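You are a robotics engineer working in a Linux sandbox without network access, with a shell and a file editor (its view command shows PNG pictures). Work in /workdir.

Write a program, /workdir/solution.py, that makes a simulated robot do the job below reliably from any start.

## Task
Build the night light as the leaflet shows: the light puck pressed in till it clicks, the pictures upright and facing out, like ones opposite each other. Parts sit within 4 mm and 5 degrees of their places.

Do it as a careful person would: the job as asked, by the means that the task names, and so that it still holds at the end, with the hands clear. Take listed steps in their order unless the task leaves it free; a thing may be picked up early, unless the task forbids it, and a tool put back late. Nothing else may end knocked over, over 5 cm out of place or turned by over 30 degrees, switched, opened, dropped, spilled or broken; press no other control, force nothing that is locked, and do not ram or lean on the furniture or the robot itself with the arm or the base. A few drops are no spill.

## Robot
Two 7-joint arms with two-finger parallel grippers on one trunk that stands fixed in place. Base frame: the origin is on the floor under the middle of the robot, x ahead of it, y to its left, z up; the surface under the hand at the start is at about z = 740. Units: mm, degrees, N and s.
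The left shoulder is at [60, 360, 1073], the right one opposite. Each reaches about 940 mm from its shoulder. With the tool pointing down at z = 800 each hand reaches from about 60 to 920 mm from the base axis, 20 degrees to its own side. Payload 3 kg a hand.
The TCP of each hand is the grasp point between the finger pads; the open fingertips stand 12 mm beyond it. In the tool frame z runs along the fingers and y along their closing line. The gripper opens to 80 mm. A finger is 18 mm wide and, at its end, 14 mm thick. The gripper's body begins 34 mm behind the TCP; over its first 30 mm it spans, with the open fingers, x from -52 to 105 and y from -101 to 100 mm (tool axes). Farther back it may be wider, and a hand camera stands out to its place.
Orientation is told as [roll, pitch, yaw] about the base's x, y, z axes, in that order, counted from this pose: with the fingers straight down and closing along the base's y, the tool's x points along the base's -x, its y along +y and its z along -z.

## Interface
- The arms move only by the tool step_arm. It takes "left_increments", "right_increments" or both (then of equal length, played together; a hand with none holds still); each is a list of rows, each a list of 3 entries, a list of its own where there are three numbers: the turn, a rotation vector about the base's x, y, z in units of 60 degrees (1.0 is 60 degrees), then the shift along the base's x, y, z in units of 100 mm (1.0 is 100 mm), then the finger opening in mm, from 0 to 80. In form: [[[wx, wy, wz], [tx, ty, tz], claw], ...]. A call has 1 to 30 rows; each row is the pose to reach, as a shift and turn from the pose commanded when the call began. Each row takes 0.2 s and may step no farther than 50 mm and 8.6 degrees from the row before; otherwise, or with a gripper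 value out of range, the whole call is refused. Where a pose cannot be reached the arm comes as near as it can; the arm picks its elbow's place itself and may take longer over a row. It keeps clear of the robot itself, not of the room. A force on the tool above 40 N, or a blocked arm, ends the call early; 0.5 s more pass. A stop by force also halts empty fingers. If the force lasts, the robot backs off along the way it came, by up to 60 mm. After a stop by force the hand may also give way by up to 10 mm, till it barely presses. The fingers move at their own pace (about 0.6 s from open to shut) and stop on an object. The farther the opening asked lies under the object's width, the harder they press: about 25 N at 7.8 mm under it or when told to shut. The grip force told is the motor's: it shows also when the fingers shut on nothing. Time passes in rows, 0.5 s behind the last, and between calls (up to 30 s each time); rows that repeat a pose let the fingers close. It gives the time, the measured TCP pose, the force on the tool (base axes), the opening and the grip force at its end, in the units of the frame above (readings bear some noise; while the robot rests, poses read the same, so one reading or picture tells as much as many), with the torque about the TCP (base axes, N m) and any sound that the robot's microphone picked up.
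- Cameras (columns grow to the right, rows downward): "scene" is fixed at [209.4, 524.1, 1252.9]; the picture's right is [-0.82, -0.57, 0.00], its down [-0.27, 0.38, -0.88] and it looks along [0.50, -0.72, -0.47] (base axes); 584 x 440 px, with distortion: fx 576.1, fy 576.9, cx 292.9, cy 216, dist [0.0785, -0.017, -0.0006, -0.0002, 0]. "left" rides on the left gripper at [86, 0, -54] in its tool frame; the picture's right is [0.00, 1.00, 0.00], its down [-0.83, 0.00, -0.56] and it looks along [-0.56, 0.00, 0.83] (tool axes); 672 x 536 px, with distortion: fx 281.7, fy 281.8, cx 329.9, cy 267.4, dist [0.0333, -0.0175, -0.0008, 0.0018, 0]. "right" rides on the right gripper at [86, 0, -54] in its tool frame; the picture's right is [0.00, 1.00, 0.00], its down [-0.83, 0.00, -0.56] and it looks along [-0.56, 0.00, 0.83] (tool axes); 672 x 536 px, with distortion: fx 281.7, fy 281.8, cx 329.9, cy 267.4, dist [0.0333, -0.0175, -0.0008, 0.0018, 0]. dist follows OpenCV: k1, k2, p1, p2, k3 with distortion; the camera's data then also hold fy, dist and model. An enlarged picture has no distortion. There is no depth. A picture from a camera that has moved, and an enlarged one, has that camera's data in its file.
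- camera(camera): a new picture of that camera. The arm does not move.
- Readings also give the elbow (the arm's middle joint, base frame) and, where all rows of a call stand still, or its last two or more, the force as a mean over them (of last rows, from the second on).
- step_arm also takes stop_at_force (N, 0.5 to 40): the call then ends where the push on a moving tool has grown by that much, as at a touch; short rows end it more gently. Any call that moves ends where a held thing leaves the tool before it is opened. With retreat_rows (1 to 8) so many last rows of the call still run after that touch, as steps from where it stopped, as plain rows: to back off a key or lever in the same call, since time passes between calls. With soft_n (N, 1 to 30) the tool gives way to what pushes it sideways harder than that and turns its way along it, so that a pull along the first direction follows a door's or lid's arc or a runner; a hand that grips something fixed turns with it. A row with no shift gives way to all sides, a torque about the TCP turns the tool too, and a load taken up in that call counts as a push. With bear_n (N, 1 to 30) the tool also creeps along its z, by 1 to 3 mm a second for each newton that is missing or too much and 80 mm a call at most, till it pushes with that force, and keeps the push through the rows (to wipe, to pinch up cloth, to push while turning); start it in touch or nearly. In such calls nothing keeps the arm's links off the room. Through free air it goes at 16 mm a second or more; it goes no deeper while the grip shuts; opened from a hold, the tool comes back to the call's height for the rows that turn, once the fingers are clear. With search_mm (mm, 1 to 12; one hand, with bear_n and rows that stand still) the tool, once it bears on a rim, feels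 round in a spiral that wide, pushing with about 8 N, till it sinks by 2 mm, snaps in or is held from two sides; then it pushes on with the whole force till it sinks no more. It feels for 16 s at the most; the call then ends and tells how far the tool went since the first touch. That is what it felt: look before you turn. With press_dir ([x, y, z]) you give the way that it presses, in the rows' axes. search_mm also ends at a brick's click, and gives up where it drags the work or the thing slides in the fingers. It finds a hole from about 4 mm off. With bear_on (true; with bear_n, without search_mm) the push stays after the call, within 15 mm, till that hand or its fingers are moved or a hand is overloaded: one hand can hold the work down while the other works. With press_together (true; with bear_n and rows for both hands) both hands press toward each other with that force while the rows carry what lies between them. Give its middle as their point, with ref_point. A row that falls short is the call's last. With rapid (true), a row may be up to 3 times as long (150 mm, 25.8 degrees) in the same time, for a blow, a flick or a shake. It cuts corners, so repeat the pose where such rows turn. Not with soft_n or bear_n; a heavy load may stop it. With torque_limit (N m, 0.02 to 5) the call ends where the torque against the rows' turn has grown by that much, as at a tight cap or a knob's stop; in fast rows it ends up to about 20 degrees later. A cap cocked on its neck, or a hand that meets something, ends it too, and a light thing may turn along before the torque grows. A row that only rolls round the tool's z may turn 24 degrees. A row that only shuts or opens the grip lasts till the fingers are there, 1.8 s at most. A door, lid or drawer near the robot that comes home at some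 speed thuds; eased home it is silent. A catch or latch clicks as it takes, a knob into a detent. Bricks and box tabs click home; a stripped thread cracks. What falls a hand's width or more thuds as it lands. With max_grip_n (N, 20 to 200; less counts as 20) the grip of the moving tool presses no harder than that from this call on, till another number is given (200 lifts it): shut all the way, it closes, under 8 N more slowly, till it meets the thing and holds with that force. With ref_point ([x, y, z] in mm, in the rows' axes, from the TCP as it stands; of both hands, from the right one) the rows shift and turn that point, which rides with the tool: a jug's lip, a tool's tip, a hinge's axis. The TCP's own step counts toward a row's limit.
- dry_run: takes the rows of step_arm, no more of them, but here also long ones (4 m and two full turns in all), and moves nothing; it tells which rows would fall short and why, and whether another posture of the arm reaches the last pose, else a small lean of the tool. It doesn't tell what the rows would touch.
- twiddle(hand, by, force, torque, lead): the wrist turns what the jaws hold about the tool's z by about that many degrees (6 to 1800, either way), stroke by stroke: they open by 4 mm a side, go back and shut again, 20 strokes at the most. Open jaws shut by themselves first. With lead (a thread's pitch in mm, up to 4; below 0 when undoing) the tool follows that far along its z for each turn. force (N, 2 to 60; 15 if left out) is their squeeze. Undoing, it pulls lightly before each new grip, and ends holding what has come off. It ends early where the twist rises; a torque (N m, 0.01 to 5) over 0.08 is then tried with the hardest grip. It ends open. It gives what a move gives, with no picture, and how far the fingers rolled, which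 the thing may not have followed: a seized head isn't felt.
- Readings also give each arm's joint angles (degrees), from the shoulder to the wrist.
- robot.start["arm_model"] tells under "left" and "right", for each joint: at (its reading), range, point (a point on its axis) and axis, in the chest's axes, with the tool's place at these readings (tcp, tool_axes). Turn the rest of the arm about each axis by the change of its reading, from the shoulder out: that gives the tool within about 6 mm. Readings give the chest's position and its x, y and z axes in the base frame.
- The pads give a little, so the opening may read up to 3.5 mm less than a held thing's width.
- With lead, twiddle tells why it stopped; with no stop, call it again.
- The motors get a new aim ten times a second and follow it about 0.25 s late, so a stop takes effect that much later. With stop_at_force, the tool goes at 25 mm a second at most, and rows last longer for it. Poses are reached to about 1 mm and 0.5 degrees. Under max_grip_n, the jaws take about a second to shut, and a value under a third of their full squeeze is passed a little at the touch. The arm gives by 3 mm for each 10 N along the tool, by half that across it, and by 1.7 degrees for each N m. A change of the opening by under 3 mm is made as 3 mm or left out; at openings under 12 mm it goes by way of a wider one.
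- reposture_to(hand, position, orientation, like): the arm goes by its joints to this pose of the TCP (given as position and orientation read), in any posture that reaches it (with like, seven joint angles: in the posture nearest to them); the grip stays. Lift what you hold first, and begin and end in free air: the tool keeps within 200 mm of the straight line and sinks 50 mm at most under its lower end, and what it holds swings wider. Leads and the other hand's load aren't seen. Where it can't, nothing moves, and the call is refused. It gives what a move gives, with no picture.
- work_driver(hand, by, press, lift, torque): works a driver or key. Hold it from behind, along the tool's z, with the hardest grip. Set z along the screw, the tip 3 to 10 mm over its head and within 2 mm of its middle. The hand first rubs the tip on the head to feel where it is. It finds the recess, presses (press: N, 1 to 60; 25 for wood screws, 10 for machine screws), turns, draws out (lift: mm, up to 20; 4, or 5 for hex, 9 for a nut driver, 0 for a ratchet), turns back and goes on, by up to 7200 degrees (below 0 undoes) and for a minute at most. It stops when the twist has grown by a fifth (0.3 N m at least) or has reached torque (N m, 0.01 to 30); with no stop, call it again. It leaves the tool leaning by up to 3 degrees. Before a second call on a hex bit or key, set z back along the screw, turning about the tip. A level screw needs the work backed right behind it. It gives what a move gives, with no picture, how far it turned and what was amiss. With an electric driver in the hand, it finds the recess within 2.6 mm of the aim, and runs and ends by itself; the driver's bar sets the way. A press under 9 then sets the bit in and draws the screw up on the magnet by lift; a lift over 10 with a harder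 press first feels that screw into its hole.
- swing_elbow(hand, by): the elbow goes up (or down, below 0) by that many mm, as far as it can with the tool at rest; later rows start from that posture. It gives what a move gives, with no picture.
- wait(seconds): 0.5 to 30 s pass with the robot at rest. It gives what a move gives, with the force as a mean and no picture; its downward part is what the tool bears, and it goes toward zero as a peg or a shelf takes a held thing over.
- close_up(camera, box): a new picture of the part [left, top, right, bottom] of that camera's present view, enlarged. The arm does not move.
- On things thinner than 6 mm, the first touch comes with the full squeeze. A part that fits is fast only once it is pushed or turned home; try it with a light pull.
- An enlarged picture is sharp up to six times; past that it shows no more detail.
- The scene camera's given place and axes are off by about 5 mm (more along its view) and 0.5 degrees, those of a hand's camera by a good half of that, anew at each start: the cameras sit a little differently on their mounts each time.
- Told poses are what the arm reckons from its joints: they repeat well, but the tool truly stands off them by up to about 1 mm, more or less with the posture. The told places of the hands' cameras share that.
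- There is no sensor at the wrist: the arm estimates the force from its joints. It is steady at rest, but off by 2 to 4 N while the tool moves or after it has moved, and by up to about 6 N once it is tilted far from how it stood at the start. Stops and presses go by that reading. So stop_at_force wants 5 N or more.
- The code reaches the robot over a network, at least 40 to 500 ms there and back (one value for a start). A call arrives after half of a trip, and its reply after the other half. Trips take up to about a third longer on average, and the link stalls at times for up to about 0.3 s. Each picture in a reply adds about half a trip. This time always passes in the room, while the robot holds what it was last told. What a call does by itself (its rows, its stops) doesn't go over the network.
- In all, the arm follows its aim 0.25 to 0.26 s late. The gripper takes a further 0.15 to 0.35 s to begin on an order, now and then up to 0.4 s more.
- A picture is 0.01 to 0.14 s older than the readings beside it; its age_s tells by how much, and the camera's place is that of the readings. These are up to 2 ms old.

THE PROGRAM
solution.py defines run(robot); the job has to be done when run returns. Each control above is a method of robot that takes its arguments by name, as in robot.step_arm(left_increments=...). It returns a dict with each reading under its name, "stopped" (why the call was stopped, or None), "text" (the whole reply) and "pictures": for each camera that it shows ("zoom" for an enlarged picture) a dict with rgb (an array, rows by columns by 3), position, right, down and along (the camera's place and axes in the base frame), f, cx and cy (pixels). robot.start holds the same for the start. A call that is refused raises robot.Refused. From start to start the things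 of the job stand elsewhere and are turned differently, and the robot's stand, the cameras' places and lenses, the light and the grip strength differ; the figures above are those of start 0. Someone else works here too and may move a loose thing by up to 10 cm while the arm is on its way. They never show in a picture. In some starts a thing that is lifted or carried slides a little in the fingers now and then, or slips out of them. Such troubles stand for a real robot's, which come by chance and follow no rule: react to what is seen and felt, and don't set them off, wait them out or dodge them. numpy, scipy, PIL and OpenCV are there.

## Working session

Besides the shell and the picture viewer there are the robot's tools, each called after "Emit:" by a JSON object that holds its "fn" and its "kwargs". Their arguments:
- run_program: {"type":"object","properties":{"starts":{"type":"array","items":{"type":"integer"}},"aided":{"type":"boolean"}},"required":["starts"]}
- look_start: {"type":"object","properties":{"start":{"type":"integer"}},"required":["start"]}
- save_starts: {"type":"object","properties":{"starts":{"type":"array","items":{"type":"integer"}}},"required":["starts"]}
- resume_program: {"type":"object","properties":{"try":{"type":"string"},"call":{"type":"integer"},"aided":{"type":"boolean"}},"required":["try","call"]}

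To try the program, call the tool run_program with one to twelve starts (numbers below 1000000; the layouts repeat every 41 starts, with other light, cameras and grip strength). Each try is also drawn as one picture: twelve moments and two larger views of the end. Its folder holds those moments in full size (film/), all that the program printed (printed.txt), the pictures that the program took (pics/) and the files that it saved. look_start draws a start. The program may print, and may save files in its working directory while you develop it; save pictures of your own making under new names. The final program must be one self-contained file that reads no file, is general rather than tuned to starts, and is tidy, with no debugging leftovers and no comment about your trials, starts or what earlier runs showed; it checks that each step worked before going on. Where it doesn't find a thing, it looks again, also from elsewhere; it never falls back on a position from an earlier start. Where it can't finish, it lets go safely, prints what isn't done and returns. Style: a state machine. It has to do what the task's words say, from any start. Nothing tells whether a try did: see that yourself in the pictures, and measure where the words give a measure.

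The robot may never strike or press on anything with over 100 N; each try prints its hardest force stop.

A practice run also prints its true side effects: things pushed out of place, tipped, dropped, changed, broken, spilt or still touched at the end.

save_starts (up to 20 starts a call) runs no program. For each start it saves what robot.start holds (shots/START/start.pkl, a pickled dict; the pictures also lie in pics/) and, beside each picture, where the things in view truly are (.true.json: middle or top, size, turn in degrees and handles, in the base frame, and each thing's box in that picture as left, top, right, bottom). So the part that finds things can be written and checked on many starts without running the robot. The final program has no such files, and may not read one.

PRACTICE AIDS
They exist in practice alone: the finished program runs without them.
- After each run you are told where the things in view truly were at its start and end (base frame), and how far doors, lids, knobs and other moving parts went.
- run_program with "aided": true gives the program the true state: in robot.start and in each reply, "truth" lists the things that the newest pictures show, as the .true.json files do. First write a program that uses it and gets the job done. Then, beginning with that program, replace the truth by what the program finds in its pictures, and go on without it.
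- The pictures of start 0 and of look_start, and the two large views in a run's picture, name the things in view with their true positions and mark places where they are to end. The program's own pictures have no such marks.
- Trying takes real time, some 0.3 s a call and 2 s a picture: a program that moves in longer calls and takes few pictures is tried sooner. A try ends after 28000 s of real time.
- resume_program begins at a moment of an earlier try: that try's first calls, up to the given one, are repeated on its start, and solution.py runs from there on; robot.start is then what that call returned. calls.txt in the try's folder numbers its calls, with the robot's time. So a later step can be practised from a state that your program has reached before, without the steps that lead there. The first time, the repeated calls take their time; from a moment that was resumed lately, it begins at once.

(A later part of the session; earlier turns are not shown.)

```bash
cd /workdir && cat src/50_hand.py
```

```text
# ---------------------------------------------------------------------------
# One arm with its gripper and camera
# ---------------------------------------------------------------------------

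class Trouble(Exception):
    """A step did not go as it should."""


class Hand:
    ROW_TURN, ROWS_PER_CALL = 7.5, 20
    GIVE = 0.35     # how far the arm yields to a newton
    FLANGE, WRIST_OFFSET, ARM_LENGTH = 207.0, 88.0, 719.0

    def __init__(self, robot, side):
        self.robot, self.side = robot, side
        self.sign = 1 if side == "left" else -1
        self.shoulder = np.array([60.0, 360.0 * self.sign, 1073.0])
        self.roll_range = robot.start["arm_model"][side]["range"][6]
        self.sounds = ""
        self.read(robot.start)
        self.claw = 80.0
        self.load = None
        picture = robot.start["pictures"][side]
        told = pose(picture["position"])
        told[:3, :3] = Rotation.from_matrix(np.column_stack([picture[k] for k in ("right", "down", "along")])).as_matrix()
        self.mount = inverse(self.tool) @ told
        self.lens = View(picture, self.mount)
        self.white = None

    def read(self, reply):
        turn = Rotation.from_euler("xyz", reply[self.side + "_orientation"], degrees=True)
        self.tool = pose(reply[self.side + "_position"], turn.as_rotvec(degrees=True)) @ FINGERS_DOWN
        self.aim = self.tool
        self.opening = reply[self.side + "_opening"]
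        self.force = np.array(reply[self.side + "_force"])
        self.sounds += reply.get("heard") or ""

    def shapes(self, tool=None, opening=None):
        tool = self.tool if tool is None else tool
        return [(gripper_shape(round(self.opening if opening is None else opening)), tool), (CAMERA_AND_WRIST, tool)]

    def unwrapped_yaw(self, tool):
        middle = self.sign * np.mean(self.roll_range) + bearing(tool[:3, 3] - self.shoulder)
        return middle + wrap(tool_yaw(tool) - middle)

    def reaches(self, tool, spare=10.0):
        """Whether the arm is long enough for the pose, and its last joint turns far enough."""
        x, y, z = place(inverse(tool), self.shoulder)
        stretch = math.hypot(math.hypot(x, y) - self.WRIST_OFFSET, z + self.FLANGE)
        roll = self.sign * (self.unwrapped_yaw(tool) - bearing(tool[:3, 3] - self.shoulder))
        return stretch < self.ARM_LENGTH - spare and self.roll_range[0] + 8 < roll < self.roll_range[1] - 8

    def works_at(self, tool, spare=2.0):
        """Whether the hand reaches the pose, and can come down to it from above."""
        return self.reaches(tool, spare) and self.reaches(lifted(tool, 120), spare)

    def awkwardness(self, tool):
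        return 20 * slant_of(tool) + abs(wrap(tool_yaw(tool) - (-20 if self.side == "left" else 60)))

    def aimed(self, point, span, yaw, pitch):
        """The tool pose, turned like this, from which the camera looks at the point from so far away."""
        tool = tool_pose((0, 0, 0), yaw, pitch)
        return shifted(tool, point - place(tool @ self.mount, (0, 0, span)))

    def path(self, goal, pace):
        """Poses on the straight line to the goal, turning the way that the last joint allows."""
        first, last = self.unwrapped_yaw(self.aim), self.unwrapped_yaw(goal)
        start = self.aim.copy()
        start[:3, :3] = (pose(turn=(0, 0, last - first)) @ self.aim)[:3, :3]
        turning = math.hypot(last - first, angle(start, goal)) + 0.2 * min(abs(last - first), angle(start, goal))
        count = math.ceil(max(distance(start, goal) / pace, turning / self.ROW_TURN, 1))
        poses = []
        for share in np.arange(1, count + 1) / count:
            frame = between(start, goal, share)
            frame[:3, :3] = pose(turn=(0, 0, (first - last) * (1 - share)))[:3, :3] @ frame[:3, :3]
            poses.append(frame)
        return poses

    def send(self, poses, **options):
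        rows = [[(turn_between(self.aim, frame) / 60).tolist(), ((frame - self.aim)[:3, 3] / 100).tolist(), self.claw]
                for frame in poses]
        reply = self.robot.step_arm(**{self.side + "_increments": rows}, **options)
        self.read(reply)
        if not reply["stopped"] and distance(self.tool, poses[-1]) > 2:
            self.aim = poses[-1]
        if self.load is not None and self.opening < self.load - max(1.5, 0.25 * self.load):
            self.load = None
            raise Trouble(f"the {self.side} hand lost its part")
        return reply["stopped"]

    def try_move(self, goal, pace=40.0, **options):
        """Goes straight to the goal; returns False where something stopped the hand."""
        for _ in range(12):
            poses = self.path(goal, pace)
            if self.send(poses[:self.ROWS_PER_CALL], **options):
                return False
            if len(poses) <= self.ROWS_PER_CALL:
                return True
        return False

    def move(self, goal, pace=40.0):
        if not self.try_move(goal, pace):
            self.send([self.tool] * 4)
            raise Trouble(f"the {self.side} hand was stopped on its way")
        if distance(self.tool, goal) > 15 or angle(self.tool, goal) > 6:
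            raise Trouble(f"the {self.side} hand fell short")

    def settle(self, goal, pace=40.0):
        """Moves, then takes out what the arm's readings say is left."""
        self.move(goal, pace)
        for _ in range(3):
            if distance(self.tool, goal) < 0.8 and angle(self.tool, goal) < 0.5:
                break
            self.send([goal, goal])

    def feel(self, goal, force, pace):
        """Moves until the push has grown by this force; returns whether it got all the way."""
        return self.try_move(goal, pace, stop_at_force=force) and distance(self.tool, goal) < self.GIVE * force

    def rise_to(self, height, pace=40.0):
        if self.tool[2, 3] < height - 2:
            self.move(lifted(self.tool, height - self.tool[2, 3]), pace)

    def open(self, claw):
        self.load, self.claw = None, float(claw)
        if abs(self.opening - claw) > 1.5:
            self.send([self.tool] * 3)

    def grip(self, force):
        self.claw = 0.0
        self.send([self.tool] * 5, max_grip_n=force)

    def calibrate(self):
        """Takes the white from the table and the camera's true place from the finger pads that it sees."""
        picture = self.robot.camera(camera=self.side)["pictures"][self.side]
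        white = table_white(picture)
        view = View(picture, self.mount, white)
        pads, along_view = finger_pads(self.opening), self.mount.copy()
        frame = search([view], pads, np.eye(4), (7, 7, 12, 0, 0, 0), along_view, steps=21)
        frame, support = refine([view], pads, frame, (5, 5, 5, 0, 0, 1), along_view)
        if support > 0.6:
            self.mount = self.lens.frame = inverse(frame) @ self.mount
            self.white = white

    def look(self, points=None, others=()):
        """A view from the hand's camera, enlarged to these points if any are given."""
        if points is None:
            picture = self.robot.camera(camera=self.side)["pictures"][self.side]
        else:
            size = np.array(self.lens.rgb.shape[1::-1], float)
            pixels = np.clip(self.lens.project(place(inverse(self.tool), points)), 0, size)
            low, high = pixels.min(axis=0), pixels.max(axis=0)
            half = size / 2 * np.clip(((high - low) / size).max(), 1 / 6, 1)
            middle = np.clip((low + high) / 2, half, size - half)
            window = [int(value) for value in (*(middle - half), *(middle + half))]
            picture = self.robot.close_up(camera=self.side, box=window)["pictures"]["zoom"]
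        hands = [(gripper_shape(round(self.opening)), self.tool, 0.4)] + [(*solid, 3.0) for solid in others]
        return View(picture, self.tool @ self.mount, self.white, hands)
```

```bash
cd /workdir && sed -n 1,330p src/60_job.py
```

```text
# ---------------------------------------------------------------------------
# The parts
# ---------------------------------------------------------------------------

@dataclasses.dataclass(frozen=True)
class Kind:
    shape: Shape
    side: str           # the hand that fits it
    period: float       # turning it by this much about its z changes nothing; 0 for a round part
    grip_yaws: range    # ways to turn the hand for a grip
    grip_height: float  # of the TCP above its foot
    claw: float         # opening on the way to it
    width: float        # opening while it is held
    squeeze: float
    entry: float        # how far above its seat it first meets its mate

    @property
    def overhang(self):
        """How far it reaches above the TCP."""
        return self.shape.corners[:, 2].max() - self.grip_height


PUCK_KIND = Kind(PUCK, "left", 0, range(0, 360, 15), 31.5, 32, 12.5, 40, RECESS_DEPTH)
DIFFUSER_KIND = Kind(DIFFUSER, "left", 0, range(0, 360, 15), 28, 46, 28.5, 25, 16)
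POST_KIND = Kind(POST, "left", 90, range(0, 360, 90), 63, 30, 16, 40, TENON_LENGTH)
PANEL_KIND = Kind(PANEL, "right", 360, range(90, 360, 180), 63, 22, 3, 40, POST_LENGTH)
ROOF_KIND = Kind(ROOF, "right", 90, range(0, 360, 90), 45, 40, 20.7, 60, 7)

# How the parts that stand free show on a chart: the height, half sides or radius, and band of their outline.
OUTLINES = {PUCK_KIND: (TRAY_FLOOR + PUCK_TOP, 20, 10), DIFFUSER_KIND: (32, 16, 12), ROOF_KIND: (BASE_TOP, (56, 56), 12)}

# Seats, in the frame of the base. The panels go round it, each with its picture outward.
PUCK_SEAT = upright((0, 0, BASE_TOP - RECESS_DEPTH))
DIFFUSER_SEAT = shifted(PUCK_SEAT, (0, 0, PUCK_TOP))
POST_SEATS = [upright((i * HOLE_OFFSET, j * HOLE_OFFSET, BASE_TOP)) for i, j in ((1, -1), (1, 1), (-1, -1), (-1, 1))]
PANEL_SEATS = [upright((0, 0, 0), yaw) @ upright((HOLE_OFFSET, 0, BASE_TOP), 180) for yaw in (0, -90, 180, 90)]
ROOF_SEAT = upright((0, 0, BASE_TOP + POST_LENGTH - ROOF_KIND.entry))

SQUARE_YAWS = np.arange(-45, 45, 2)
HALF_TURN = upright((0, 0, 0), 180)


@dataclasses.dataclass(eq=False)
class Thing:
    name: str
    shape: Shape
    frame: np.ndarray = None


@dataclasses.dataclass(eq=False)
class Part(Thing):
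    kind: Kind = None
    tray: Thing = None
    slot: np.ndarray = None     # in the frame of the tray, for a part that stands in a rack
    seat: np.ndarray = None     # in the frame of the base
    colour: str = None
    sought: bool = False        # a hand has gone for it, so it may have left its slot
    fitted: bool = False

    @property
    def unread(self):
        """Whether it is a panel whose picture has not been looked at yet."""
        return self.kind is PANEL_KIND and self.colour is None

    def seatings(self, hold):
        """The tool poses, in the frame of the base, that put the part in its seat if it is held like this."""
        return [self.seat @ upright((0, 0, 0), yaw) @ inverse(hold) for yaw in np.arange(0, 360, self.kind.period or 15)]


def outline(shape, frame, margin):
    """Corners of a box round the shape."""
    return place(frame, box(*zip(shape.corners.min(axis=0) - margin, shape.corners.max(axis=0) + margin)))


def gap_between(one, one_frame, other, other_frame):
    into = inverse(other_frame) @ one_frame
    return min(other.gap(place(into, one.skin)), one.gap(place(inverse(into), other.skin)))


def workable(demands, base, spare):
    return all(any(hand.works_at(base @ tool, spare) for tool in tools) for hand, tools in demands)


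def read_panel(view, frame, screens):
    """The colour of a panel, and whether the face that the view shows bears a figure."""
    y, z = np.meshgrid(np.arange(-30.0, 31), np.arange(22.0, 76))
    points = place(frame, np.stack([0 * y, y, z], axis=-1))
    rgb = view.sample(view.project(points))
    seen = view.sees(points.reshape(-1, 3), screens).reshape(y.shape)
    green = cv2.GaussianBlur(rgb[..., 1], (3, 3), 0.7)
    darker = green < 0.8 * ndimage.grey_closing(green, (25, 25))
    return max(("pink", "blue"), key=lambda colour: likeness(colour, rgb)[seen].sum()), darker[seen].mean() > 0.12


# ---------------------------------------------------------------------------
# The job
# ---------------------------------------------------------------------------

class State(enum.Enum):
    SURVEY = enum.auto()
    MAKE_ROOM = enum.auto()
    NEXT_PART = enum.auto()
    LOCATE = enum.auto()
    GRASP = enum.auto()
    CARRY = enum.auto()
    ALIGN = enum.auto()
    INSERT = enum.auto()
    PRESS = enum.auto()
    CHECK = enum.auto()
    PUT_BACK = enum.auto()
    GIVE_UP = enum.auto()
    WITHDRAW = enum.auto()
    DONE = enum.auto()


class Job:
    """The left hand fits the puck, the diffuser and the posts; then it watches the right hand fit the rest."""

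    VISITS = 8
    SURVEY_SPOTS = (((660, 130, 15), (660, -230, 15)), ((700, 200, 0), (700, -130, 0)), ((560, 260, 10), (560, -360, 10)))

    def __init__(self, robot):
        self.robot = robot
        self.hands = {side: Hand(robot, side) for side in ("left", "right")}
        self.left, self.right = self.hands.values()
        self.base = Thing("base", BASE)
        beige, green = self.trays = Thing("beige tray", BEIGE_TRAY), Thing("green tray", GREEN_TRAY)
        stock = [("puck", PUCK_KIND, beige, None, PUCK_SEAT), ("diffuser", DIFFUSER_KIND, beige, None, DIFFUSER_SEAT),
                 *[("post", POST_KIND, beige, *spots) for spots in zip(POST_SLOTS, POST_SEATS)],
                 *[("panel", PANEL_KIND, green, *spots) for spots in zip(PANEL_SLOTS, PANEL_SEATS)],
                 ("roof", ROOF_KIND, green, None, ROOF_SEAT)]
        self.parts = [Part(name, kind.shape, None, kind, *rest) for name, kind, *rest in stock]
        self.table_edge = None
        self.hand, self.part = self.left, self.parts[0]
        self.grasp_pose = None      # of the tool, as it takes the part
        self.origin = None          # of the part, as it was taken
        self.hold = None            # of the part, in the tool frame
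        self.seat = None            # of the part, once it is in its place
        self.visits = collections.Counter()

    def run(self):
        after_trouble = {State.GIVE_UP: State.WITHDRAW, State.WITHDRAW: State.DONE}
        state = State.SURVEY
        while state is not State.DONE:
            self.visits[state, self.part] += 1
            if self.visits[state, self.part] > self.VISITS:
                state = State.GIVE_UP
            try:
                state = getattr(self, state.name.lower())()
            except (Trouble, self.robot.Refused) as trouble:
                print(f"{state.name}: {trouble}")
                state = after_trouble.get(state, State.SURVEY)
        missing = [part.name for part in self.parts if not part.fitted]
        print("Not fitted: " + ", ".join(missing) if missing else "The night light is built.")

    # What is where

    def other(self, hand):
        return self.right if hand is self.left else self.left

    def things(self, *but):
        return [thing for thing in (self.base, *self.trays, *self.parts) if thing.frame is not None and thing not in but]

    def screens(self, *but):
        return [(thing.shape, thing.frame, -0.3) for thing in self.things(*but)]

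    def set_base(self, frame):
        """The base is at this pose, and with it all that is fitted to it."""
        self.base.frame = frame
        for part in self.parts:
            if part.fitted:
                part.frame = frame @ part.seat

    def look(self, hand, points=None):
        return hand.look(points, self.other(hand).shapes())

    def fit_base(self, views, span):
        """Finds the base round where it is believed to be; returns the support."""
        frame, support = fit(views, BASE, self.base.frame, (span, span, 0, 0, 0, 2 + span / 4), (2, 2, 0.5, 0, 0, 2),
                             screens=self.screens(self.base))
        if support > 0.6:
            self.set_base(frame)
        return support

    def find_base(self, span):
        if self.fit_base([self.look(self.hand, outline(BASE, self.base.frame, span + 4))], span) <= 0.6:
            raise Trouble("the base is not where it was")

    def take_stock(self, views):
        """Finds the trays, the base and the parts still to come; returns whether all were found."""
        for tray, colour, half in zip(self.trays, ("beige", "green"), ((100, 95), (100, 120))):
            tray.frame, score = Chart(views, TRAY_RIM, colour).best(half, 10, np.arange(-60, 61, 2))
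            if score < 0.4:
                return False
        for part in self.parts:
            if part.slot is not None and not part.sought:
                part.frame = part.tray.frame @ part.slot
        if not self.spot_base(views):
            return False
        table = Chart(views, 0, "grey").values[:, np.abs(Chart.Y[0] - self.base.frame[1, 3]) < 100].mean(axis=1)
        if self.table_edge is None:
            self.table_edge = Chart.X[np.argmax(ndimage.minimum_filter1d(table, 9, origin=-4) > 0.8), 0]
        held = self.part if self.hand.load else None
        return all([self.spot(part, views) for part in self.parts
                    if (part.slot is None or part.sought) and not part.fitted and part is not held])

    def spot_base(self, views):
        before, begun = self.base.frame, self.parts[0].fitted
        allowed = Chart.within(before, 130, 130) if begun else True
        frame, score = Chart(views, BASE_TOP, "brown").best(
            (56, 56), 12, SQUARE_YAWS, allowed & ~Chart.within(self.trays[1].frame, 120, 140))
        if not begun:
            self.set_base(frame)
            return score > 0.5
        fits = []
        for guess in (before, upright(frame[:3, 3], yaw_of(before) + wrap(yaw_of(frame) - yaw_of(before), 90))):
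            self.set_base(guess)
            fits.append((self.fit_base(views, 12), self.base.frame))
        support, frame = max(fits, key=lambda found: found[0])
        self.set_base(frame if support > 0.6 and (distance(frame, before) > 4 or angle(frame, before) > 3) else before)
        return support > 0.6

    def spot(self, part, views):
        """Finds a part in its slot or its seat, or standing free in its tray or near where it was last seen."""
        guesses = [self.base.frame @ part.seat] if part.sought else []
        if part.slot is not None:
            guesses.append(part.tray.frame @ part.slot)
        if part.kind in OUTLINES:
            allowed = Chart.within(part.tray.frame, 100, 110)
            if part.frame is not None:
                allowed |= Chart.within(upright(part.frame[:3, 3]), 140, 140)
            if part.kind is ROOF_KIND:
                allowed &= ~Chart.within(self.base.frame, 70, 70)
            height, half, band = OUTLINES[part.kind]
            frame, score = Chart(views, height, part.shape.colour).best(half, band, SQUARE_YAWS if part.kind.period else (0,), allowed)
            if score > 0.45:
                guesses.append(lifted(frame, self.floor_at(frame)))
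        turn = 3 if part.kind.period else 0
        fits = [fit(views, part.shape, guess, (5, 5, 0, 0, 0, turn), (3, 3, 0.2, 0, 0, turn), screens=self.screens(part))
                for guess in guesses]
        frame, support = max(fits, key=lambda found: found[1], default=(None, 0.0))
        if support > 0.5:
            part.frame = frame
        return support > 0.5

    def floor_at(self, frame):
        """How far above the table a thing stands at this spot."""
        inside = [np.abs(place(inverse(tray.frame), frame[:3, 3])[:2]) < tray.shape.corners[:, :2].max(axis=0) for tray in self.trays]
        return TRAY_FLOOR * np.all(inside, axis=1).any()

    def sight(self, part, spans):
        """Looks closely for the part round where it is believed to stand; returns its pose and the view."""
        turn = 3 if part.kind.period else 0
        best = (0.0, None, None)
        for span in spans:
            if best[0] < 0.8:
                view = self.look(self.hand, outline(part.shape, part.frame, span + 3))
                frame, support = fit([view], part.shape, part.frame, (span, span, 0, 0, 0, turn), (3, 3, 0.2, 0, 0, turn),
                                     screens=self.screens(part))
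                best = max(best, (support, frame, view), key=lambda found: found[0])
        if best[0] < 0.55:
            raise Trouble(f"the {part.name} is not where it was")
        return best[1:]

    def sort_panel(self, panel, view):
        """Reads which way the panel faces, and gives it the seat opposite its like or beside the first panel."""
        colour, figure = read_panel(view, panel.frame, self.screens(panel))
        colours = [each.colour for each in self.parts if each.colour] + [colour]
        if colours.count(colour) > 2:
            raise Trouble("the panel's colour was not made out")
        if figure != (place(inverse(panel.frame), view.frame[:3, 3])[0] < 0):
            panel.frame, panel.slot = panel.frame @ HALF_TURN, panel.slot @ HALF_TURN
        panel.colour, panel.seat = colour, PANEL_SEATS[(colour != colours[0]) + 2 * (colours.count(colour) - 1)]

    def view_seat(self):
        """The seat's pose and views of the part, taken from the same spot so that the arm's own errors cancel."""
        part = self.part
        if self.hand is self.left:
            self.find_base(5)
            return self.base.frame @ part.seat, [self.look(self.hand, outline(part.shape, part.frame, 5))]
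        seat = self.base.frame @ part.seat
        posts, frame = (GATE, seat) if part.kind is PANEL_KIND else (CORNER_POSTS, lifted(self.base.frame, BASE_TOP))
        points = np.vstack([outline(posts, frame, 6), outline(part.shape, part.frame, 6)])
        own, watching = self.look(self.right, points), self.look(self.left, points)
        screens = self.screens(*[each for each in self.parts if each.kind is POST_KIND])
        seen, support = frame, 1.0
        if part.kind is PANEL_KIND:
            seen, support = fit([own], posts, frame, (4, 4, 0, 0, 0, 2), (2, 2, 0.5, 0, 0, 2), screens=screens)
        watched, second = fit([watching], posts, seen, (5, 5, 3, 0, 0, 0), (2, 2, 2, 0, 0, 0.3), screens=screens)
        if min(support, second) < 0.55:
            raise Trouble("the posts are not where they were")
        watching.frame = seen @ inverse(watched) @ watching.frame
        return seen @ inverse(frame) @ seat, [own, watching]

    def measure(self):
        """Finds the seat, and how the part lies in the fingers."""
        part, hand = self.part, self.hand
        part.frame = hand.tool @ self.hold
        seat, views = self.view_seat()
        doubt, slide = (3, 1, 3, 0.5, 3, 2 if part.kind.period else 0), part.kind.overhang / 2 + 5

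        def fit_held(slip, spans):
            return fit(views, part.shape, hand.tool @ slip @ self.hold, spans, doubt, inverse(self.hold), self.screens(part))

        found = clearly_best([fit_held(pose(), (4, 0, 4, 0, 4, 0)), fit_held(pose((0, 0, slide)), (8, 0, slide + 3, 0, 0, 0))])
        for turn in [(0, 0, 0)] + [turn for by in (7, -7, 14, -14) for turn in ((0, by, 0), (0, 0, by))]:
            if found[1] < 0.78:
                found = clearly_best([found, fit_held(pose((0, 0, slide), turn), (12, 0, slide + 3, 0, 4, 0))])
        if found[1] < 0.55:
            raise Trouble(f"the {part.name} was not made out in the fingers")
        part.frame, self.hold = found[0], inverse(hand.tool) @ found[0]
        turn = wrap(yaw_of(part.frame) - yaw_of(seat))
        self.seat = seat @ upright((0, 0, 0), turn - wrap(turn, part.kind.period) if part.kind.period else turn)

    # Planning

    def clearance(self, solids, *but):
        """The least gap between these (shape, frame) pairs and the table or anything on it."""
        least = 30.0
        for shape, frame in solids:
            least = min(least, place(frame, shape.corners)[:, 2].min() - TABLE_Z + 5)
            for thing in self.things(*but):
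                if distance(frame, thing.frame) < 300:
                    least = min(least, gap_between(shape, frame, thing.shape, thing.frame))
        return least

    def roomiest(self, options, opening, *but):
        """The first of the tool poses that leaves the hand room on its way down, or else the one with the most."""
        hand, best, most = self.hand, None, 1.0
        for tool in options:
```

```bash
cd /workdir && sed -n 331,630p src/60_job.py
```

```text
            room = self.clearance([solid for rise in (0, 25, 50) for solid in hand.shapes(lifted(tool, rise), opening)], *but)
            if room > 5:
                return tool
            if room > most:
                best, most = tool, room
        if best is None:
            raise Trouble(f"the {hand.side} hand has no way to get at its work")
        return best

    def grips(self, part, hand):
        """Tool poses within the hand's reach that grip the part, the handiest first."""
        kind = part.kind
        tools = [part.frame @ tool_pose((0, 0, kind.grip_height + abs(pitch) / 14), yaw, pitch)
                 for pitch in (0, -14, 14, -26, 26) for yaw in kind.grip_yaws]
        return sorted(filter(hand.works_at, tools), key=hand.awkwardness)

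    def placings(self, part, hold):
        """Tool poses within reach that put the part, held like this, in its seat, the handiest first."""
        tools = [self.base.frame @ tool for tool in part.seatings(hold)]
        return sorted(filter(self.hand.works_at, tools), key=self.hand.awkwardness)

    def choose_grip(self, part):
        grips = (grip for grip in self.grips(part, self.hand) if self.placings(part, inverse(grip) @ part.frame))
        return self.roomiest(grips, part.kind.claw, part)

    def demands(self):
        """For each square part to come: a hand, and tool poses on the base of which it has to reach one.

        The part is to be gripped as straight as it can be. A panel not yet read may face either way and need any seat.
        """
        cases = [part for part in self.parts if part.kind.period and not part.fitted and not part.unread]
        cases += [dataclasses.replace(part, frame=part.frame @ upright((0, 0, 0), turn), seat=seat)
                  for part in self.parts if part.unread for turn in (0, 180) for seat in PANEL_SEATS]
        found = []
        for part in cases:
            hand = self.hands[part.kind.side]
            grips = self.grips(part, hand)
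            found.append((hand, [tool for grip in grips if slant_of(grip) < slant_of(grips[0]) + 1
                                 for tool in part.seatings(inverse(grip) @ part.frame)]))
        return found

    def handles(self):
        """Ways to hold the base: the thing that is gripped, the tool's pose on the base, and the width of the grip."""
        if not self.parts[0].fitted:
            return [(self.base, upright((0, 0, 0), side) @ tool_pose((0, 37, 28.5 + abs(pitch) / 10), flip, pitch), 35)
                    for pitch in (0, 25, -15) for side in range(0, 360, 90) for flip in (0, 180)]
        return [(part, inverse(self.base.frame) @ grip, part.kind.width)
                for part in self.parts[::-1] if part.fitted for grip in self.grips(part, self.hand)]

    def plan_slide(self, demands):
        """The nearest free spot for the base at which both hands can work all round it, and a handle to bring it there."""
        hand, start = self.hand, self.base.frame
        lamp = [self.base, *[part for part in self.parts if part.fitted]]
        handles = [(pinch, width) for thing, pinch, width in self.handles() if hand.reaches(lifted(start @ pinch, 80), 5)
                   and self.clearance(hand.shapes(start @ pinch, width + 15), thing) > 2]
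        moves = sorted(itertools.product(range(-300, 21, 10), range(-150, 151, 10), range(-24, 25, 6)),
                       key=lambda move: math.hypot(move[0], move[1]) + 1.5 * abs(move[2]))
        for margin, (x, y, turn) in itertools.product((16, 6), moves):
            spot = shifted(start, (x, y, 0)) @ upright((0, 0, 0), turn)
            if place(spot, BASE.corners)[:, 0].min() < self.table_edge + 30 or not workable(demands, spot, margin):
                continue
            way = [between(start, spot, share) for share in np.linspace(0, 1, 6)]
            room = [min(gap_between(BASE, frame, thing.shape, thing.frame) for thing in self.things(*lamp)) for frame in way]
            if room[-1] < margin or min(room) < min(margin / 2, room[0] - 1):
                continue
            for pinch, width in handles:
                if hand.reaches(spot @ pinch) and all(
                        self.clearance(hand.shapes(frame @ pinch, width + 15), *lamp) > 10 for frame in way):
                    return spot, pinch, width
        raise Trouble("there is no spot for the base that both hands reach")

    # Getting about

    def cruise_height(self, hand, *tools):
        """The height of the TCP at which the hand and its load pass over everything."""
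        carried = (self.part,) if hand.load else ()
        top = max((place(thing.frame, thing.shape.corners)[:, 2].max() for thing in self.things(*carried)), default=TABLE_Z + 150)
        corners = np.vstack([shape.corners for shape, _ in hand.shapes()] + [place(self.hold, p.shape.corners) for p in carried])
        return top + 18 + sum(part.kind.overhang for part in carried) - min((corners @ tool[2, :3]).min() for tool in tools)

    def travel(self, hand, goal):
        height = max(self.cruise_height(hand, hand.tool, goal), min(hand.tool[2, 3], goal[2, 3]))
        hand.rise_to(height)
        if goal[2, 3] < height:
            hand.move(lifted(goal, height - goal[2, 3]))
        hand.move(goal)

    def park(self, hand):
        spot = tool_pose((420, 400 * hand.sign, 1060))
        if distance(hand.tool, spot) > 20:
            self.travel(hand, spot)

    def watch(self):
        """The left hand goes to watch the lamp across its corner."""
        side = np.clip(135 + wrap(yaw_of(self.base.frame), 90), 105, 165)
        spot = self.left.aimed(place(self.base.frame, (0, 0, 115)), 340, side - 180, -33)
        if distance(self.left.tool, spot) > 20:
            self.travel(self.left, spot)

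    def step_away(self):
        self.hand.move(lifted(self.hand.tool, self.part.kind.overhang + 18), 10)
        self.hand.open(80)
        self.hand.move(lifted(self.hand.tool, 35))

    def back_off(self, hand):
        """Lifts the hand clear; an empty hand first lets go of anything that it may touch."""
        if not hand.load:
            hand.open(min(80, hand.opening + 8))
        hand.rise_to(TABLE_Z + 200, 20)
        if not hand.load:
            hand.open(80)

    # States

    def survey(self):
        """Looks over the table from above, from more and more spots until everything is found."""
        hands, views = (self.hand, self.other(self.hand)), []
        self.back_off(self.hand)
        for count in range(len(self.SURVEY_SPOTS)):
            spots = self.SURVEY_SPOTS[(self.visits[State.SURVEY, self.part] - 1 + count) % len(self.SURVEY_SPOTS)]
            for hand in hands:
                x, y, pitch = spots[hand is self.right]
                self.travel(hand, tool_pose((x, y, 1070), 0, pitch))
                if hand.white is None:
                    hand.calibrate()
            if self.left.white is not None and self.right.white is not None:
                views += [self.look(hand) for hand in hands]
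                if self.hand.load:
                    self.part.frame = self.hand.tool @ self.hold
                    for view in views[-2:]:
                        view.hands.append((self.part.shape, self.part.frame, 5.0))
                if self.take_stock(views):
                    return State.MAKE_ROOM
        raise Trouble("not everything was found")

    def make_room(self):
        """Slides the base, as little as will do, to where both hands can work all round it."""
        if self.hand.load:
            hopeful = self.placings(self.part, self.hold) and self.visits[State.CARRY, self.part] % 3
            return State.NEXT_PART if hopeful else State.PUT_BACK
        demands = self.demands()
        if workable(demands, self.base.frame, 8 if self.visits[State.MAKE_ROOM, self.parts[0]] == 1 else 2):
            return State.NEXT_PART
        hand = self.hand = min(self.hands.values(), key=lambda each: np.linalg.norm(each.shoulder - self.base.frame[:3, 3]))
        self.park(self.other(hand))
        spot, pinch, width = self.plan_slide(demands)
        self.travel(hand, lifted(self.base.frame @ pinch, 80))
        hand.open(width + 15)
        self.find_base(10)
        tool = upright((*self.base.frame[:2, 3], TABLE_Z), yaw_of(self.base.frame)) @ pinch
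        hand.settle(lifted(tool, 22))
        self.find_base(2)
        if hand.feel(tool, 8, 2):
            hand.grip(25)
            if abs(hand.opening - width) < 3:
                hand.feel(spot @ pinch, 15, 5)
                moved = hand.tool @ inverse(pinch)
                self.set_base(upright((*moved[:2, 3], TABLE_Z), yaw_of(moved)))
            hand.open(width + 15)
        hand.move(lifted(hand.tool, 80))
        self.find_base(6)
        return State.MAKE_ROOM

    def next_part(self):
        part = next((part for part in self.parts if not part.fitted), None)
        if part is None:
            return State.WITHDRAW
        self.part, self.hand = part, self.hands[part.kind.side]
        if self.hand is self.left:
            self.park(self.right)
        else:
            self.watch()
        return State.CARRY if self.hand.load else State.LOCATE

    def locate(self):
        """Finds the part closely, from above its grip; a panel is looked at aslant, to see its face."""
        part, hand = self.part, self.hand
        part.sought = True
        grip = self.choose_grip(part)
        above = lifted(grip, part.kind.overhang + 52)
        if part.kind is PANEL_KIND:
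            above = tool_pose(above[:3, 3], tool_yaw(grip) - wrap(tool_yaw(grip)) / 2)
        self.travel(hand, above)
        hand.open(80)
        part.frame, view = self.sight(part, (10, 24))
        if part.unread:
            self.sort_panel(part, view)
        self.grasp_pose = self.choose_grip(part)
        return State.GRASP

    def grasp(self):
        part, hand, kind = self.part, self.hand, self.part.kind
        hand.open(kind.claw)
        if angle(hand.tool, self.grasp_pose) > 8:
            self.travel(hand, lifted(self.grasp_pose, kind.overhang + 52))
        hand.move(lifted(self.grasp_pose, kind.overhang + 38))
        hand.settle(lifted(self.grasp_pose, kind.overhang + 18))
        if distance(self.sight(part, (2,))[0], part.frame) > 4 or not hand.feel(self.grasp_pose, 8, 4):
            raise Trouble(f"the {part.name} is not between the fingers")
        hand.settle(self.grasp_pose)
        hand.grip(kind.squeeze)
        if abs(hand.opening - kind.width) > 2.2:
            raise Trouble(f"the fingers did not close on the {part.name}")
        hand.load, hand.sounds = hand.opening, ""
        self.origin, self.hold = part.frame, inverse(self.grasp_pose) @ part.frame
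        hand.move(lifted(self.grasp_pose, 24), 8)
        return State.CARRY

    def carry(self):
        part = self.part
        low = [each for each in self.parts if each.fitted and each.kind in (PUCK_KIND, DIFFUSER_KIND)]
        tool = self.roomiest(self.placings(part, self.hold), part.kind.claw, part, self.base, *low)
        self.travel(self.hand, lifted(tool, part.kind.entry + part.kind.overhang + 18))
        return State.ALIGN

    def align(self):
        """Brings the part just above its seat, until the pictures confirm that it is there."""
        part, hover = self.part, self.part.kind.entry + 5
        for _ in range(5):
            self.measure()
            self.hand.settle(lifted(self.seat, hover) @ inverse(self.hold), 8)
            if distance(part.frame, lifted(self.seat, hover)) < 1.5:
                return State.INSERT
        raise Trouble(f"the {part.name} would not line up")

    def insert(self):
        """Lowers the part by feel, and lets go only if it stops at the depth of its seat."""
        part, hand = self.part, self.hand
        tool = self.seat @ inverse(self.hold)
        entered = hand.feel(lifted(tool, max(part.kind.entry - 5, 1)), 8, 1.5)
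        if entered and part.kind.entry > 10:
            entered = hand.feel(lifted(tool, 3), 10, 4)
        if entered:
            hand.feel(lifted(tool, -4), 8, 1.0)
        if hand.tool[2, 3] - tool[2, 3] > (4.5 if part.kind is PUCK_KIND else 2.5):
            hand.move(lifted(tool, part.kind.entry + 8), 8)
            return State.ALIGN
        hand.open(part.kind.width + 8)
        part.frame = self.seat
        return State.PRESS if part.kind is PUCK_KIND else State.CHECK

    def press(self):
        """Presses on the puck with a fingertip on each side of its light, harder and harder until it clicks."""
        hand = self.hand
        tool = tool_pose(place(self.seat, (0, 0, PUCK_TOP + 12)), tool_yaw(hand.tool))
        hand.move(lifted(hand.tool, 8), 8)
        hand.settle(lifted(tool, 5))
        for depth in range(3, 40, 3):
            if "snap" in hand.sounds or not hand.try_move(lifted(tool, -depth), 1.5):
                break
        hand.move(lifted(tool, 5), 8)
        if "snap" not in hand.sounds:
            raise Trouble("the puck did not click")
        self.step_away()
        self.part.fitted = True
        return State.NEXT_PART

    def check(self):
        """Looks whether the part sits in its seat; if it stands off, it is taken again."""
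        part = self.part
        self.step_away()
        if self.hand is self.right:
            self.find_base(4)
        seat, views = self.view_seat()
        sideways, turn = (0 if part.kind is PANEL_KIND else 1), (2 if part.kind.period else 0)
        doubt, screens = (2, 2 * sideways, 2, 1, 1, turn), self.screens(part)
        frame, support = clearly_best([refine(views, part.shape, seat, doubt, screens=screens),
                                       fit(views, part.shape, lifted(seat, 6), (3, 3 * sideways, 9, 0, 0, 0), doubt, screens=screens)])
        if support < 0.55 or distance(frame, seat) > 3.5 or angle(frame, seat) > 4:
            raise Trouble(f"the {part.name} does not sit in its seat")
        part.fitted, part.frame = True, seat
        return State.NEXT_PART

    def put_back(self):
        """Lowers the held part by feel to where it was taken from."""
        tool = self.origin @ inverse(self.hold)
        self.travel(self.hand, lifted(tool, 24))
        self.hand.feel(lifted(tool, -2), 8, 1.5)
        self.hand.open(self.part.kind.width + 8)
        self.part.frame = self.origin
        return State.SURVEY

    def give_up(self):
        if self.hand.load:
            self.put_back()
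        return State.WITHDRAW

    def withdraw(self):
        for hand in (self.hand, self.other(self.hand)):
            self.back_off(hand)
            self.park(hand)
        return State.DONE


def run(robot):
    Job(robot).run()
```

Emit:
{"fn": "run_program", "kwargs": {"starts": [123,124,125,126,127,128]}}

```text
start 123: the program ran to its end; ended at 608 s after 393 calls; force stops 0; side effects: none; picture: runs/017_start123/film.png
truly, at the start (base frame, mm): lamp base middle [661.0, -70.0, 750.0], turned -162.0 degrees; yellow diffuser middle [629.0, 130.0, 772.0], turned -28.0 degrees; lamp post middle [695.0, 247.0, 794.0], turned -99.0 degrees; lamp post middle [688.0, 203.0, 794.0], turned -99.0 degrees; lamp post middle [681.0, 160.0, 794.0], turned -99.0 degrees; lamp post middle [674.0, 116.0, 794.0], turned -99.0 degrees; whale panel middle [724.0, -257.0, 785.0], turned -106.0 degrees; jellyfish panel middle [680.0, -244.0, 785.0], turned -106.0 degrees; jellyfish panel middle [592.0, -219.0, 785.0], turned -106.0 degrees; whale panel middle [636.0, -232.0, 785.0], turned -106.0 degrees; lamp roof middle [626.0, -352.0, 768.0], turned -106.0 degrees; light puck middle [644.0, 202.0, 761.0], turned -10.0 degrees; beige lamp tray middle [630.0, 190.0, 749.0], turned -99.0 degrees; green lamp tray middle [640.0, -302.0, 751.0], turned -106.0 degrees
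truly, at the end (base frame, mm): lamp base middle [649.0, -63.0, 750.0], turned -163.0 degrees; yellow diffuser middle [649.0, -62.0, 800.0], turned -26.0 degrees; lamp post middle [594.0, -33.0, 796.0], turned -73.0 degrees; lamp post middle [619.0, -118.0, 796.0], turned 17.0 degrees; lamp post middle [678.0, -8.0, 796.0], turned 17.0 degrees; lamp post middle [704.0, -92.0, 796.0], turned 17.0 degrees; whale panel middle [636.0, -20.0, 801.0], turned -163.0 degrees; jellyfish panel middle [606.0, -75.0, 801.0], turned -73.0 degrees; jellyfish panel middle [691.0, -51.0, 801.0], turned 107.0 degrees; whale panel middle [661.0, -105.0, 801.0], turned 17.0 degrees; lamp roof middle [649.0, -63.0, 863.0], turned -164.0 degrees; light puck middle [649.0, -63.0, 771.0], turned 172.0 degrees; green lamp tray middle [640.0, -301.0, 751.0], turned -105.0 degrees; beige lamp tray middle [630.0, 190.0, 749.0], turned -99.0 degrees
The night light is built.

start 124: the program ran to its end; ended at 466 s after 380 calls; force stops 0; side effects: none; picture: runs/017_start124/film.png
truly, at the start (base frame, mm): lamp base middle [741.0, -25.0, 750.0], turned -140.0 degrees; yellow diffuser middle [678.0, 180.0, 772.0], turned 11.0 degrees; lamp post middle [780.0, 293.0, 794.0], turned -93.0 degrees; lamp post middle [778.0, 249.0, 794.0], turned -93.0 degrees; lamp post middle [776.0, 205.0, 794.0], turned -93.0 degrees; lamp post middle [774.0, 161.0, 794.0], turned -93.0 degrees; whale panel middle [826.0, -208.0, 785.0], turned -97.0 degrees; jellyfish panel middle [780.0, -202.0, 785.0], turned -97.0 degrees; jellyfish panel middle [689.0, -190.0, 785.0], turned -97.0 degrees; whale panel middle [734.0, -196.0, 785.0], turned -97.0 degrees; lamp roof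 middle [742.0, -316.0, 768.0], turned -97.0 degrees; light puck middle [684.0, 271.0, 761.0], turned -93.0 degrees; green lamp tray middle [749.0, -264.0, 751.0], turned -97.0 degrees; beige lamp tray middle [722.0, 230.0, 749.0], turned -93.0 degrees
truly, at the end (base frame, mm): lamp base middle [690.0, -10.0, 750.0], turned -141.0 degrees; yellow diffuser middle [690.0, -10.0, 800.0], turned 5.0 degrees; lamp post middle [628.0, -3.0, 796.0], turned -140.0 degrees; lamp post middle [683.0, -71.0, 796.0], turned -51.0 degrees; lamp post middle [697.0, 52.0, 796.0], turned -51.0 degrees; lamp post middle [752.0, -17.0, 796.0], turned -53.0 degrees; whale panel middle [663.0, 25.0, 801.0], turned -142.0 degrees; jellyfish panel middle [656.0, -38.0, 801.0], turned -51.0 degrees; jellyfish panel middle [725.0, 18.0, 801.0], turned 128.0 degrees; whale panel middle [718.0, -44.0, 801.0], turned 39.0 degrees; lamp roof middle [690.0, -9.0, 862.0], turned -142.0 degrees; light puck middle [690.0, -10.0, 771.0], turned -100.0 degrees
The night light is built.

start 125: the program ran to its end; ended at 534 s after 374 calls; force stops 0; side effects: none; picture: runs/017_start125/film.png
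truly, at the start (base frame, mm): lamp base middle [621.0, 22.0, 750.0], turned 173.0 degrees; yellow diffuser middle [616.0, 178.0, 772.0], turned -148.0 degrees; lamp post middle [689.0, 298.0, 794.0], turned -86.0 degrees; lamp post middle [692.0, 254.0, 794.0], turned -86.0 degrees; lamp post middle [695.0, 210.0, 794.0], turned -86.0 degrees; lamp post middle [699.0, 166.0, 794.0], turned -86.0 degrees; whale panel middle [700.0, -149.0, 785.0], turned -90.0 degrees; jellyfish panel middle [654.0, -149.0, 785.0], turned -90.0 degrees; jellyfish panel middle [562.0, -149.0, 785.0], turned -90.0 degrees; whale panel middle [608.0, -149.0, 785.0], turned -90.0 degrees; lamp roof middle [631.0, -267.0, 768.0], turned -90.0 degrees; light puck middle [596.0, 265.0, 761.0], turned -86.0 degrees; beige lamp tray middle [639.0, 228.0, 749.0], turned -86.0 degrees; green lamp tray middle [631.0, -215.0, 751.0], turned -90.0 degrees
truly, at the end (base frame, mm): lamp base middle [622.0, 22.0, 750.0], turned -162.0 degrees; yellow diffuser middle [621.0, 22.0, 800.0], turned -145.0 degrees; lamp post middle [566.0, 50.0, 796.0], turned -73.0 degrees; lamp post middle [593.0, -34.0, 796.0], turned 18.0 degrees; lamp post middle [651.0, 77.0, 796.0], turned 17.0 degrees; lamp post middle [677.0, -7.0, 796.0], turned 18.0 degrees; whale panel middle [609.0, 64.0, 801.0], turned -162.0 degrees; jellyfish panel middle [580.0, 9.0, 801.0], turned -72.0 degrees; jellyfish panel middle [664.0, 34.0, 801.0], turned 107.0 degrees; whale panel middle [635.0, -20.0, 801.0], turned 18.0 degrees; lamp roof middle [621.0, 22.0, 862.0], turned -162.0 degrees; light puck middle [622.0, 22.0, 771.0], turned -83.0 degrees; beige lamp tray middle [638.0, 228.0, 749.0], turned -86.0 degrees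; green lamp tray middle [629.0, -215.0, 751.0], turned -89.0 degrees
The night light is built.

start 126: the program ran to its end; ended at 491 s after 388 calls; force stops 0; side effects: none; picture: runs/017_start126/film.png
truly, at the start (base frame, mm): lamp base middle [683.0, 28.0, 750.0], turned -102.0 degrees; yellow diffuser middle [649.0, 223.0, 772.0], turned -161.0 degrees; lamp post middle [684.0, 346.0, 794.0], turned -87.0 degrees; lamp post middle [686.0, 302.0, 794.0], turned -87.0 degrees; lamp post middle [689.0, 258.0, 794.0], turned -87.0 degrees; lamp post middle [691.0, 214.0, 794.0], turned -87.0 degrees; whale panel middle [721.0, -114.0, 785.0], turned -91.0 degrees; jellyfish panel middle [675.0, -113.0, 785.0], turned -91.0 degrees; jellyfish panel middle [583.0, -112.0, 785.0], turned -91.0 degrees; whale panel middle [629.0, -113.0, 785.0], turned -91.0 degrees; lamp roof middle [651.0, -231.0, 768.0], turned -91.0 degrees; light puck middle [588.0, 303.0, 761.0], turned -155.0 degrees; beige lamp tray middle [633.0, 277.0, 749.0], turned -87.0 degrees; green lamp tray middle [651.0, -179.0, 751.0], turned -91.0 degrees
truly, at the end (base frame, mm): lamp base middle [683.0, 27.0, 750.0], turned -77.0 degrees; yellow diffuser middle [683.0, 27.0, 800.0], turned -13.0 degrees; lamp post middle [630.0, 59.0, 796.0], turned -77.0 degrees; lamp post middle [651.0, -26.0, 796.0], turned 13.0 degrees; lamp post middle [716.0, 79.0, 796.0], turned 13.0 degrees; lamp post middle [737.0, -6.0, 796.0], turned 13.0 degrees; whale panel middle [673.0, 69.0, 801.0], turned -167.0 degrees; jellyfish panel middle [640.0, 17.0, 801.0], turned -76.0 degrees; jellyfish panel middle [727.0, 37.0, 801.0], turned 103.0 degrees; whale panel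 middle [694.0, -16.0, 801.0], turned 13.0 degrees; lamp roof middle [684.0, 27.0, 862.0], turned -77.0 degrees; light puck middle [683.0, 27.0, 771.0], turned -173.0 degrees; beige lamp tray middle [633.0, 277.0, 749.0], turned -87.0 degrees
The night light is built.

start 127: the program ran to its end; ended at 520 s after 397 calls; force stops 0; side effects: none; picture: runs/017_start127/film.png
truly, at the start (base frame, mm): lamp base middle [755.0, -13.0, 750.0], turned -25.0 degrees; yellow diffuser middle [669.0, 172.0, 772.0], turned -6.0 degrees; lamp post middle [787.0, 298.0, 794.0], turned -93.0 degrees; lamp post middle [785.0, 254.0, 794.0], turned -93.0 degrees; lamp post middle [783.0, 210.0, 794.0], turned -93.0 degrees; lamp post middle [781.0, 166.0, 794.0], turned -93.0 degrees; whale panel middle [804.0, -207.0, 785.0], turned -108.0 degrees; jellyfish panel middle [760.0, -193.0, 785.0], turned -108.0 degrees; jellyfish panel middle [673.0, -164.0, 785.0], turned -108.0 degrees; whale panel middle [716.0, -178.0, 785.0], turned -108.0 degrees; lamp roof middle [701.0, -298.0, 768.0], turned -108.0 degrees; light puck middle [691.0, 276.0, 761.0], turned -93.0 degrees; beige lamp tray middle [729.0, 235.0, 749.0], turned -93.0 degrees; green lamp tray middle [718.0, -248.0, 751.0], turned -108.0 degrees
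truly, at the end (base frame, mm): lamp base middle [708.0, 10.0, 750.0], turned -45.0 degrees; yellow diffuser middle [707.0, 10.0, 800.0], turned -6.0 degrees; lamp post middle [708.0, 72.0, 796.0], turned -135.0 degrees; lamp post middle [645.0, 10.0, 796.0], turned -45.0 degrees; lamp post middle [770.0, 10.0, 796.0], turned -45.0 degrees; lamp post middle [707.0, -52.0, 796.0], turned -45.0 degrees; whale panel middle [738.0, 41.0, 801.0], turned 135.0 degrees; jellyfish panel middle [677.0, 42.0, 801.0], turned -135.0 degrees; jellyfish panel middle [739.0, -21.0, 801.0], turned 45.0 degrees; whale panel middle [676.0, -21.0, 801.0], turned -45.0 degrees; lamp roof middle [708.0, 10.0, 862.0], turned -135.0 degrees; light puck middle [708.0, 10.0, 771.0], turned -93.0 degrees
LOCATE: the right hand has no way to get at its work
The night light is built.

start 128: the program ran to its end; ended at 483 s after 385 calls; force stops 0; side effects: none; picture: runs/017_start128/film.png
truly, at the start (base frame, mm): lamp base middle [687.0, 0.0, 750.0], turned -95.0 degrees; yellow diffuser middle [640.0, 191.0, 772.0], turned 95.0 degrees; lamp post middle [727.0, 290.0, 794.0], turned -99.0 degrees; lamp post middle [720.0, 247.0, 794.0], turned -99.0 degrees; lamp post middle [713.0, 203.0, 794.0], turned -99.0 degrees; lamp post middle [707.0, 160.0, 794.0], turned -99.0 degrees; whale panel middle [770.0, -187.0, 785.0], turned -93.0 degrees; jellyfish panel middle [724.0, -184.0, 785.0], turned -93.0 degrees; jellyfish panel middle [632.0, -179.0, 785.0], turned -93.0 degrees; whale panel middle [678.0, -182.0, 785.0], turned -93.0 degrees; lamp roof middle [695.0, -301.0, 768.0], turned -93.0 degrees; light puck middle [629.0, 279.0, 761.0],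 turned -99.0 degrees; green lamp tray middle [697.0, -249.0, 751.0], turned -93.0 degrees; beige lamp tray middle [662.0, 233.0, 749.0], turned -99.0 degrees
truly, at the end (base frame, mm): lamp base middle [690.0, 0.0, 750.0], turned -75.0 degrees; yellow diffuser middle [690.0, -1.0, 800.0], turned 95.0 degrees; lamp post middle [636.0, 31.0, 796.0], turned -74.0 degrees; lamp post middle [659.0, -54.0, 796.0], turned 17.0 degrees; lamp post middle [721.0, 54.0, 796.0], turned 15.0 degrees; lamp post middle [744.0, -31.0, 796.0], turned 15.0 degrees; whale panel middle [679.0, 43.0, 801.0], turned -165.0 degrees; jellyfish panel middle [647.0, -11.0, 801.0], turned -75.0 degrees; jellyfish panel middle [733.0, 12.0, 801.0], turned 105.0 degrees; whale panel middle [702.0, -42.0, 801.0], turned 15.0 degrees; lamp roof middle [690.0, 0.0, 862.0], turned -165.0 degrees; light puck middle [690.0, 0.0, 771.0], turned -97.0 degrees; beige lamp tray middle [662.0, 233.0, 749.0], turned -99.0 degrees
LOCATE: the puck is not where it was
The night light is built.
```

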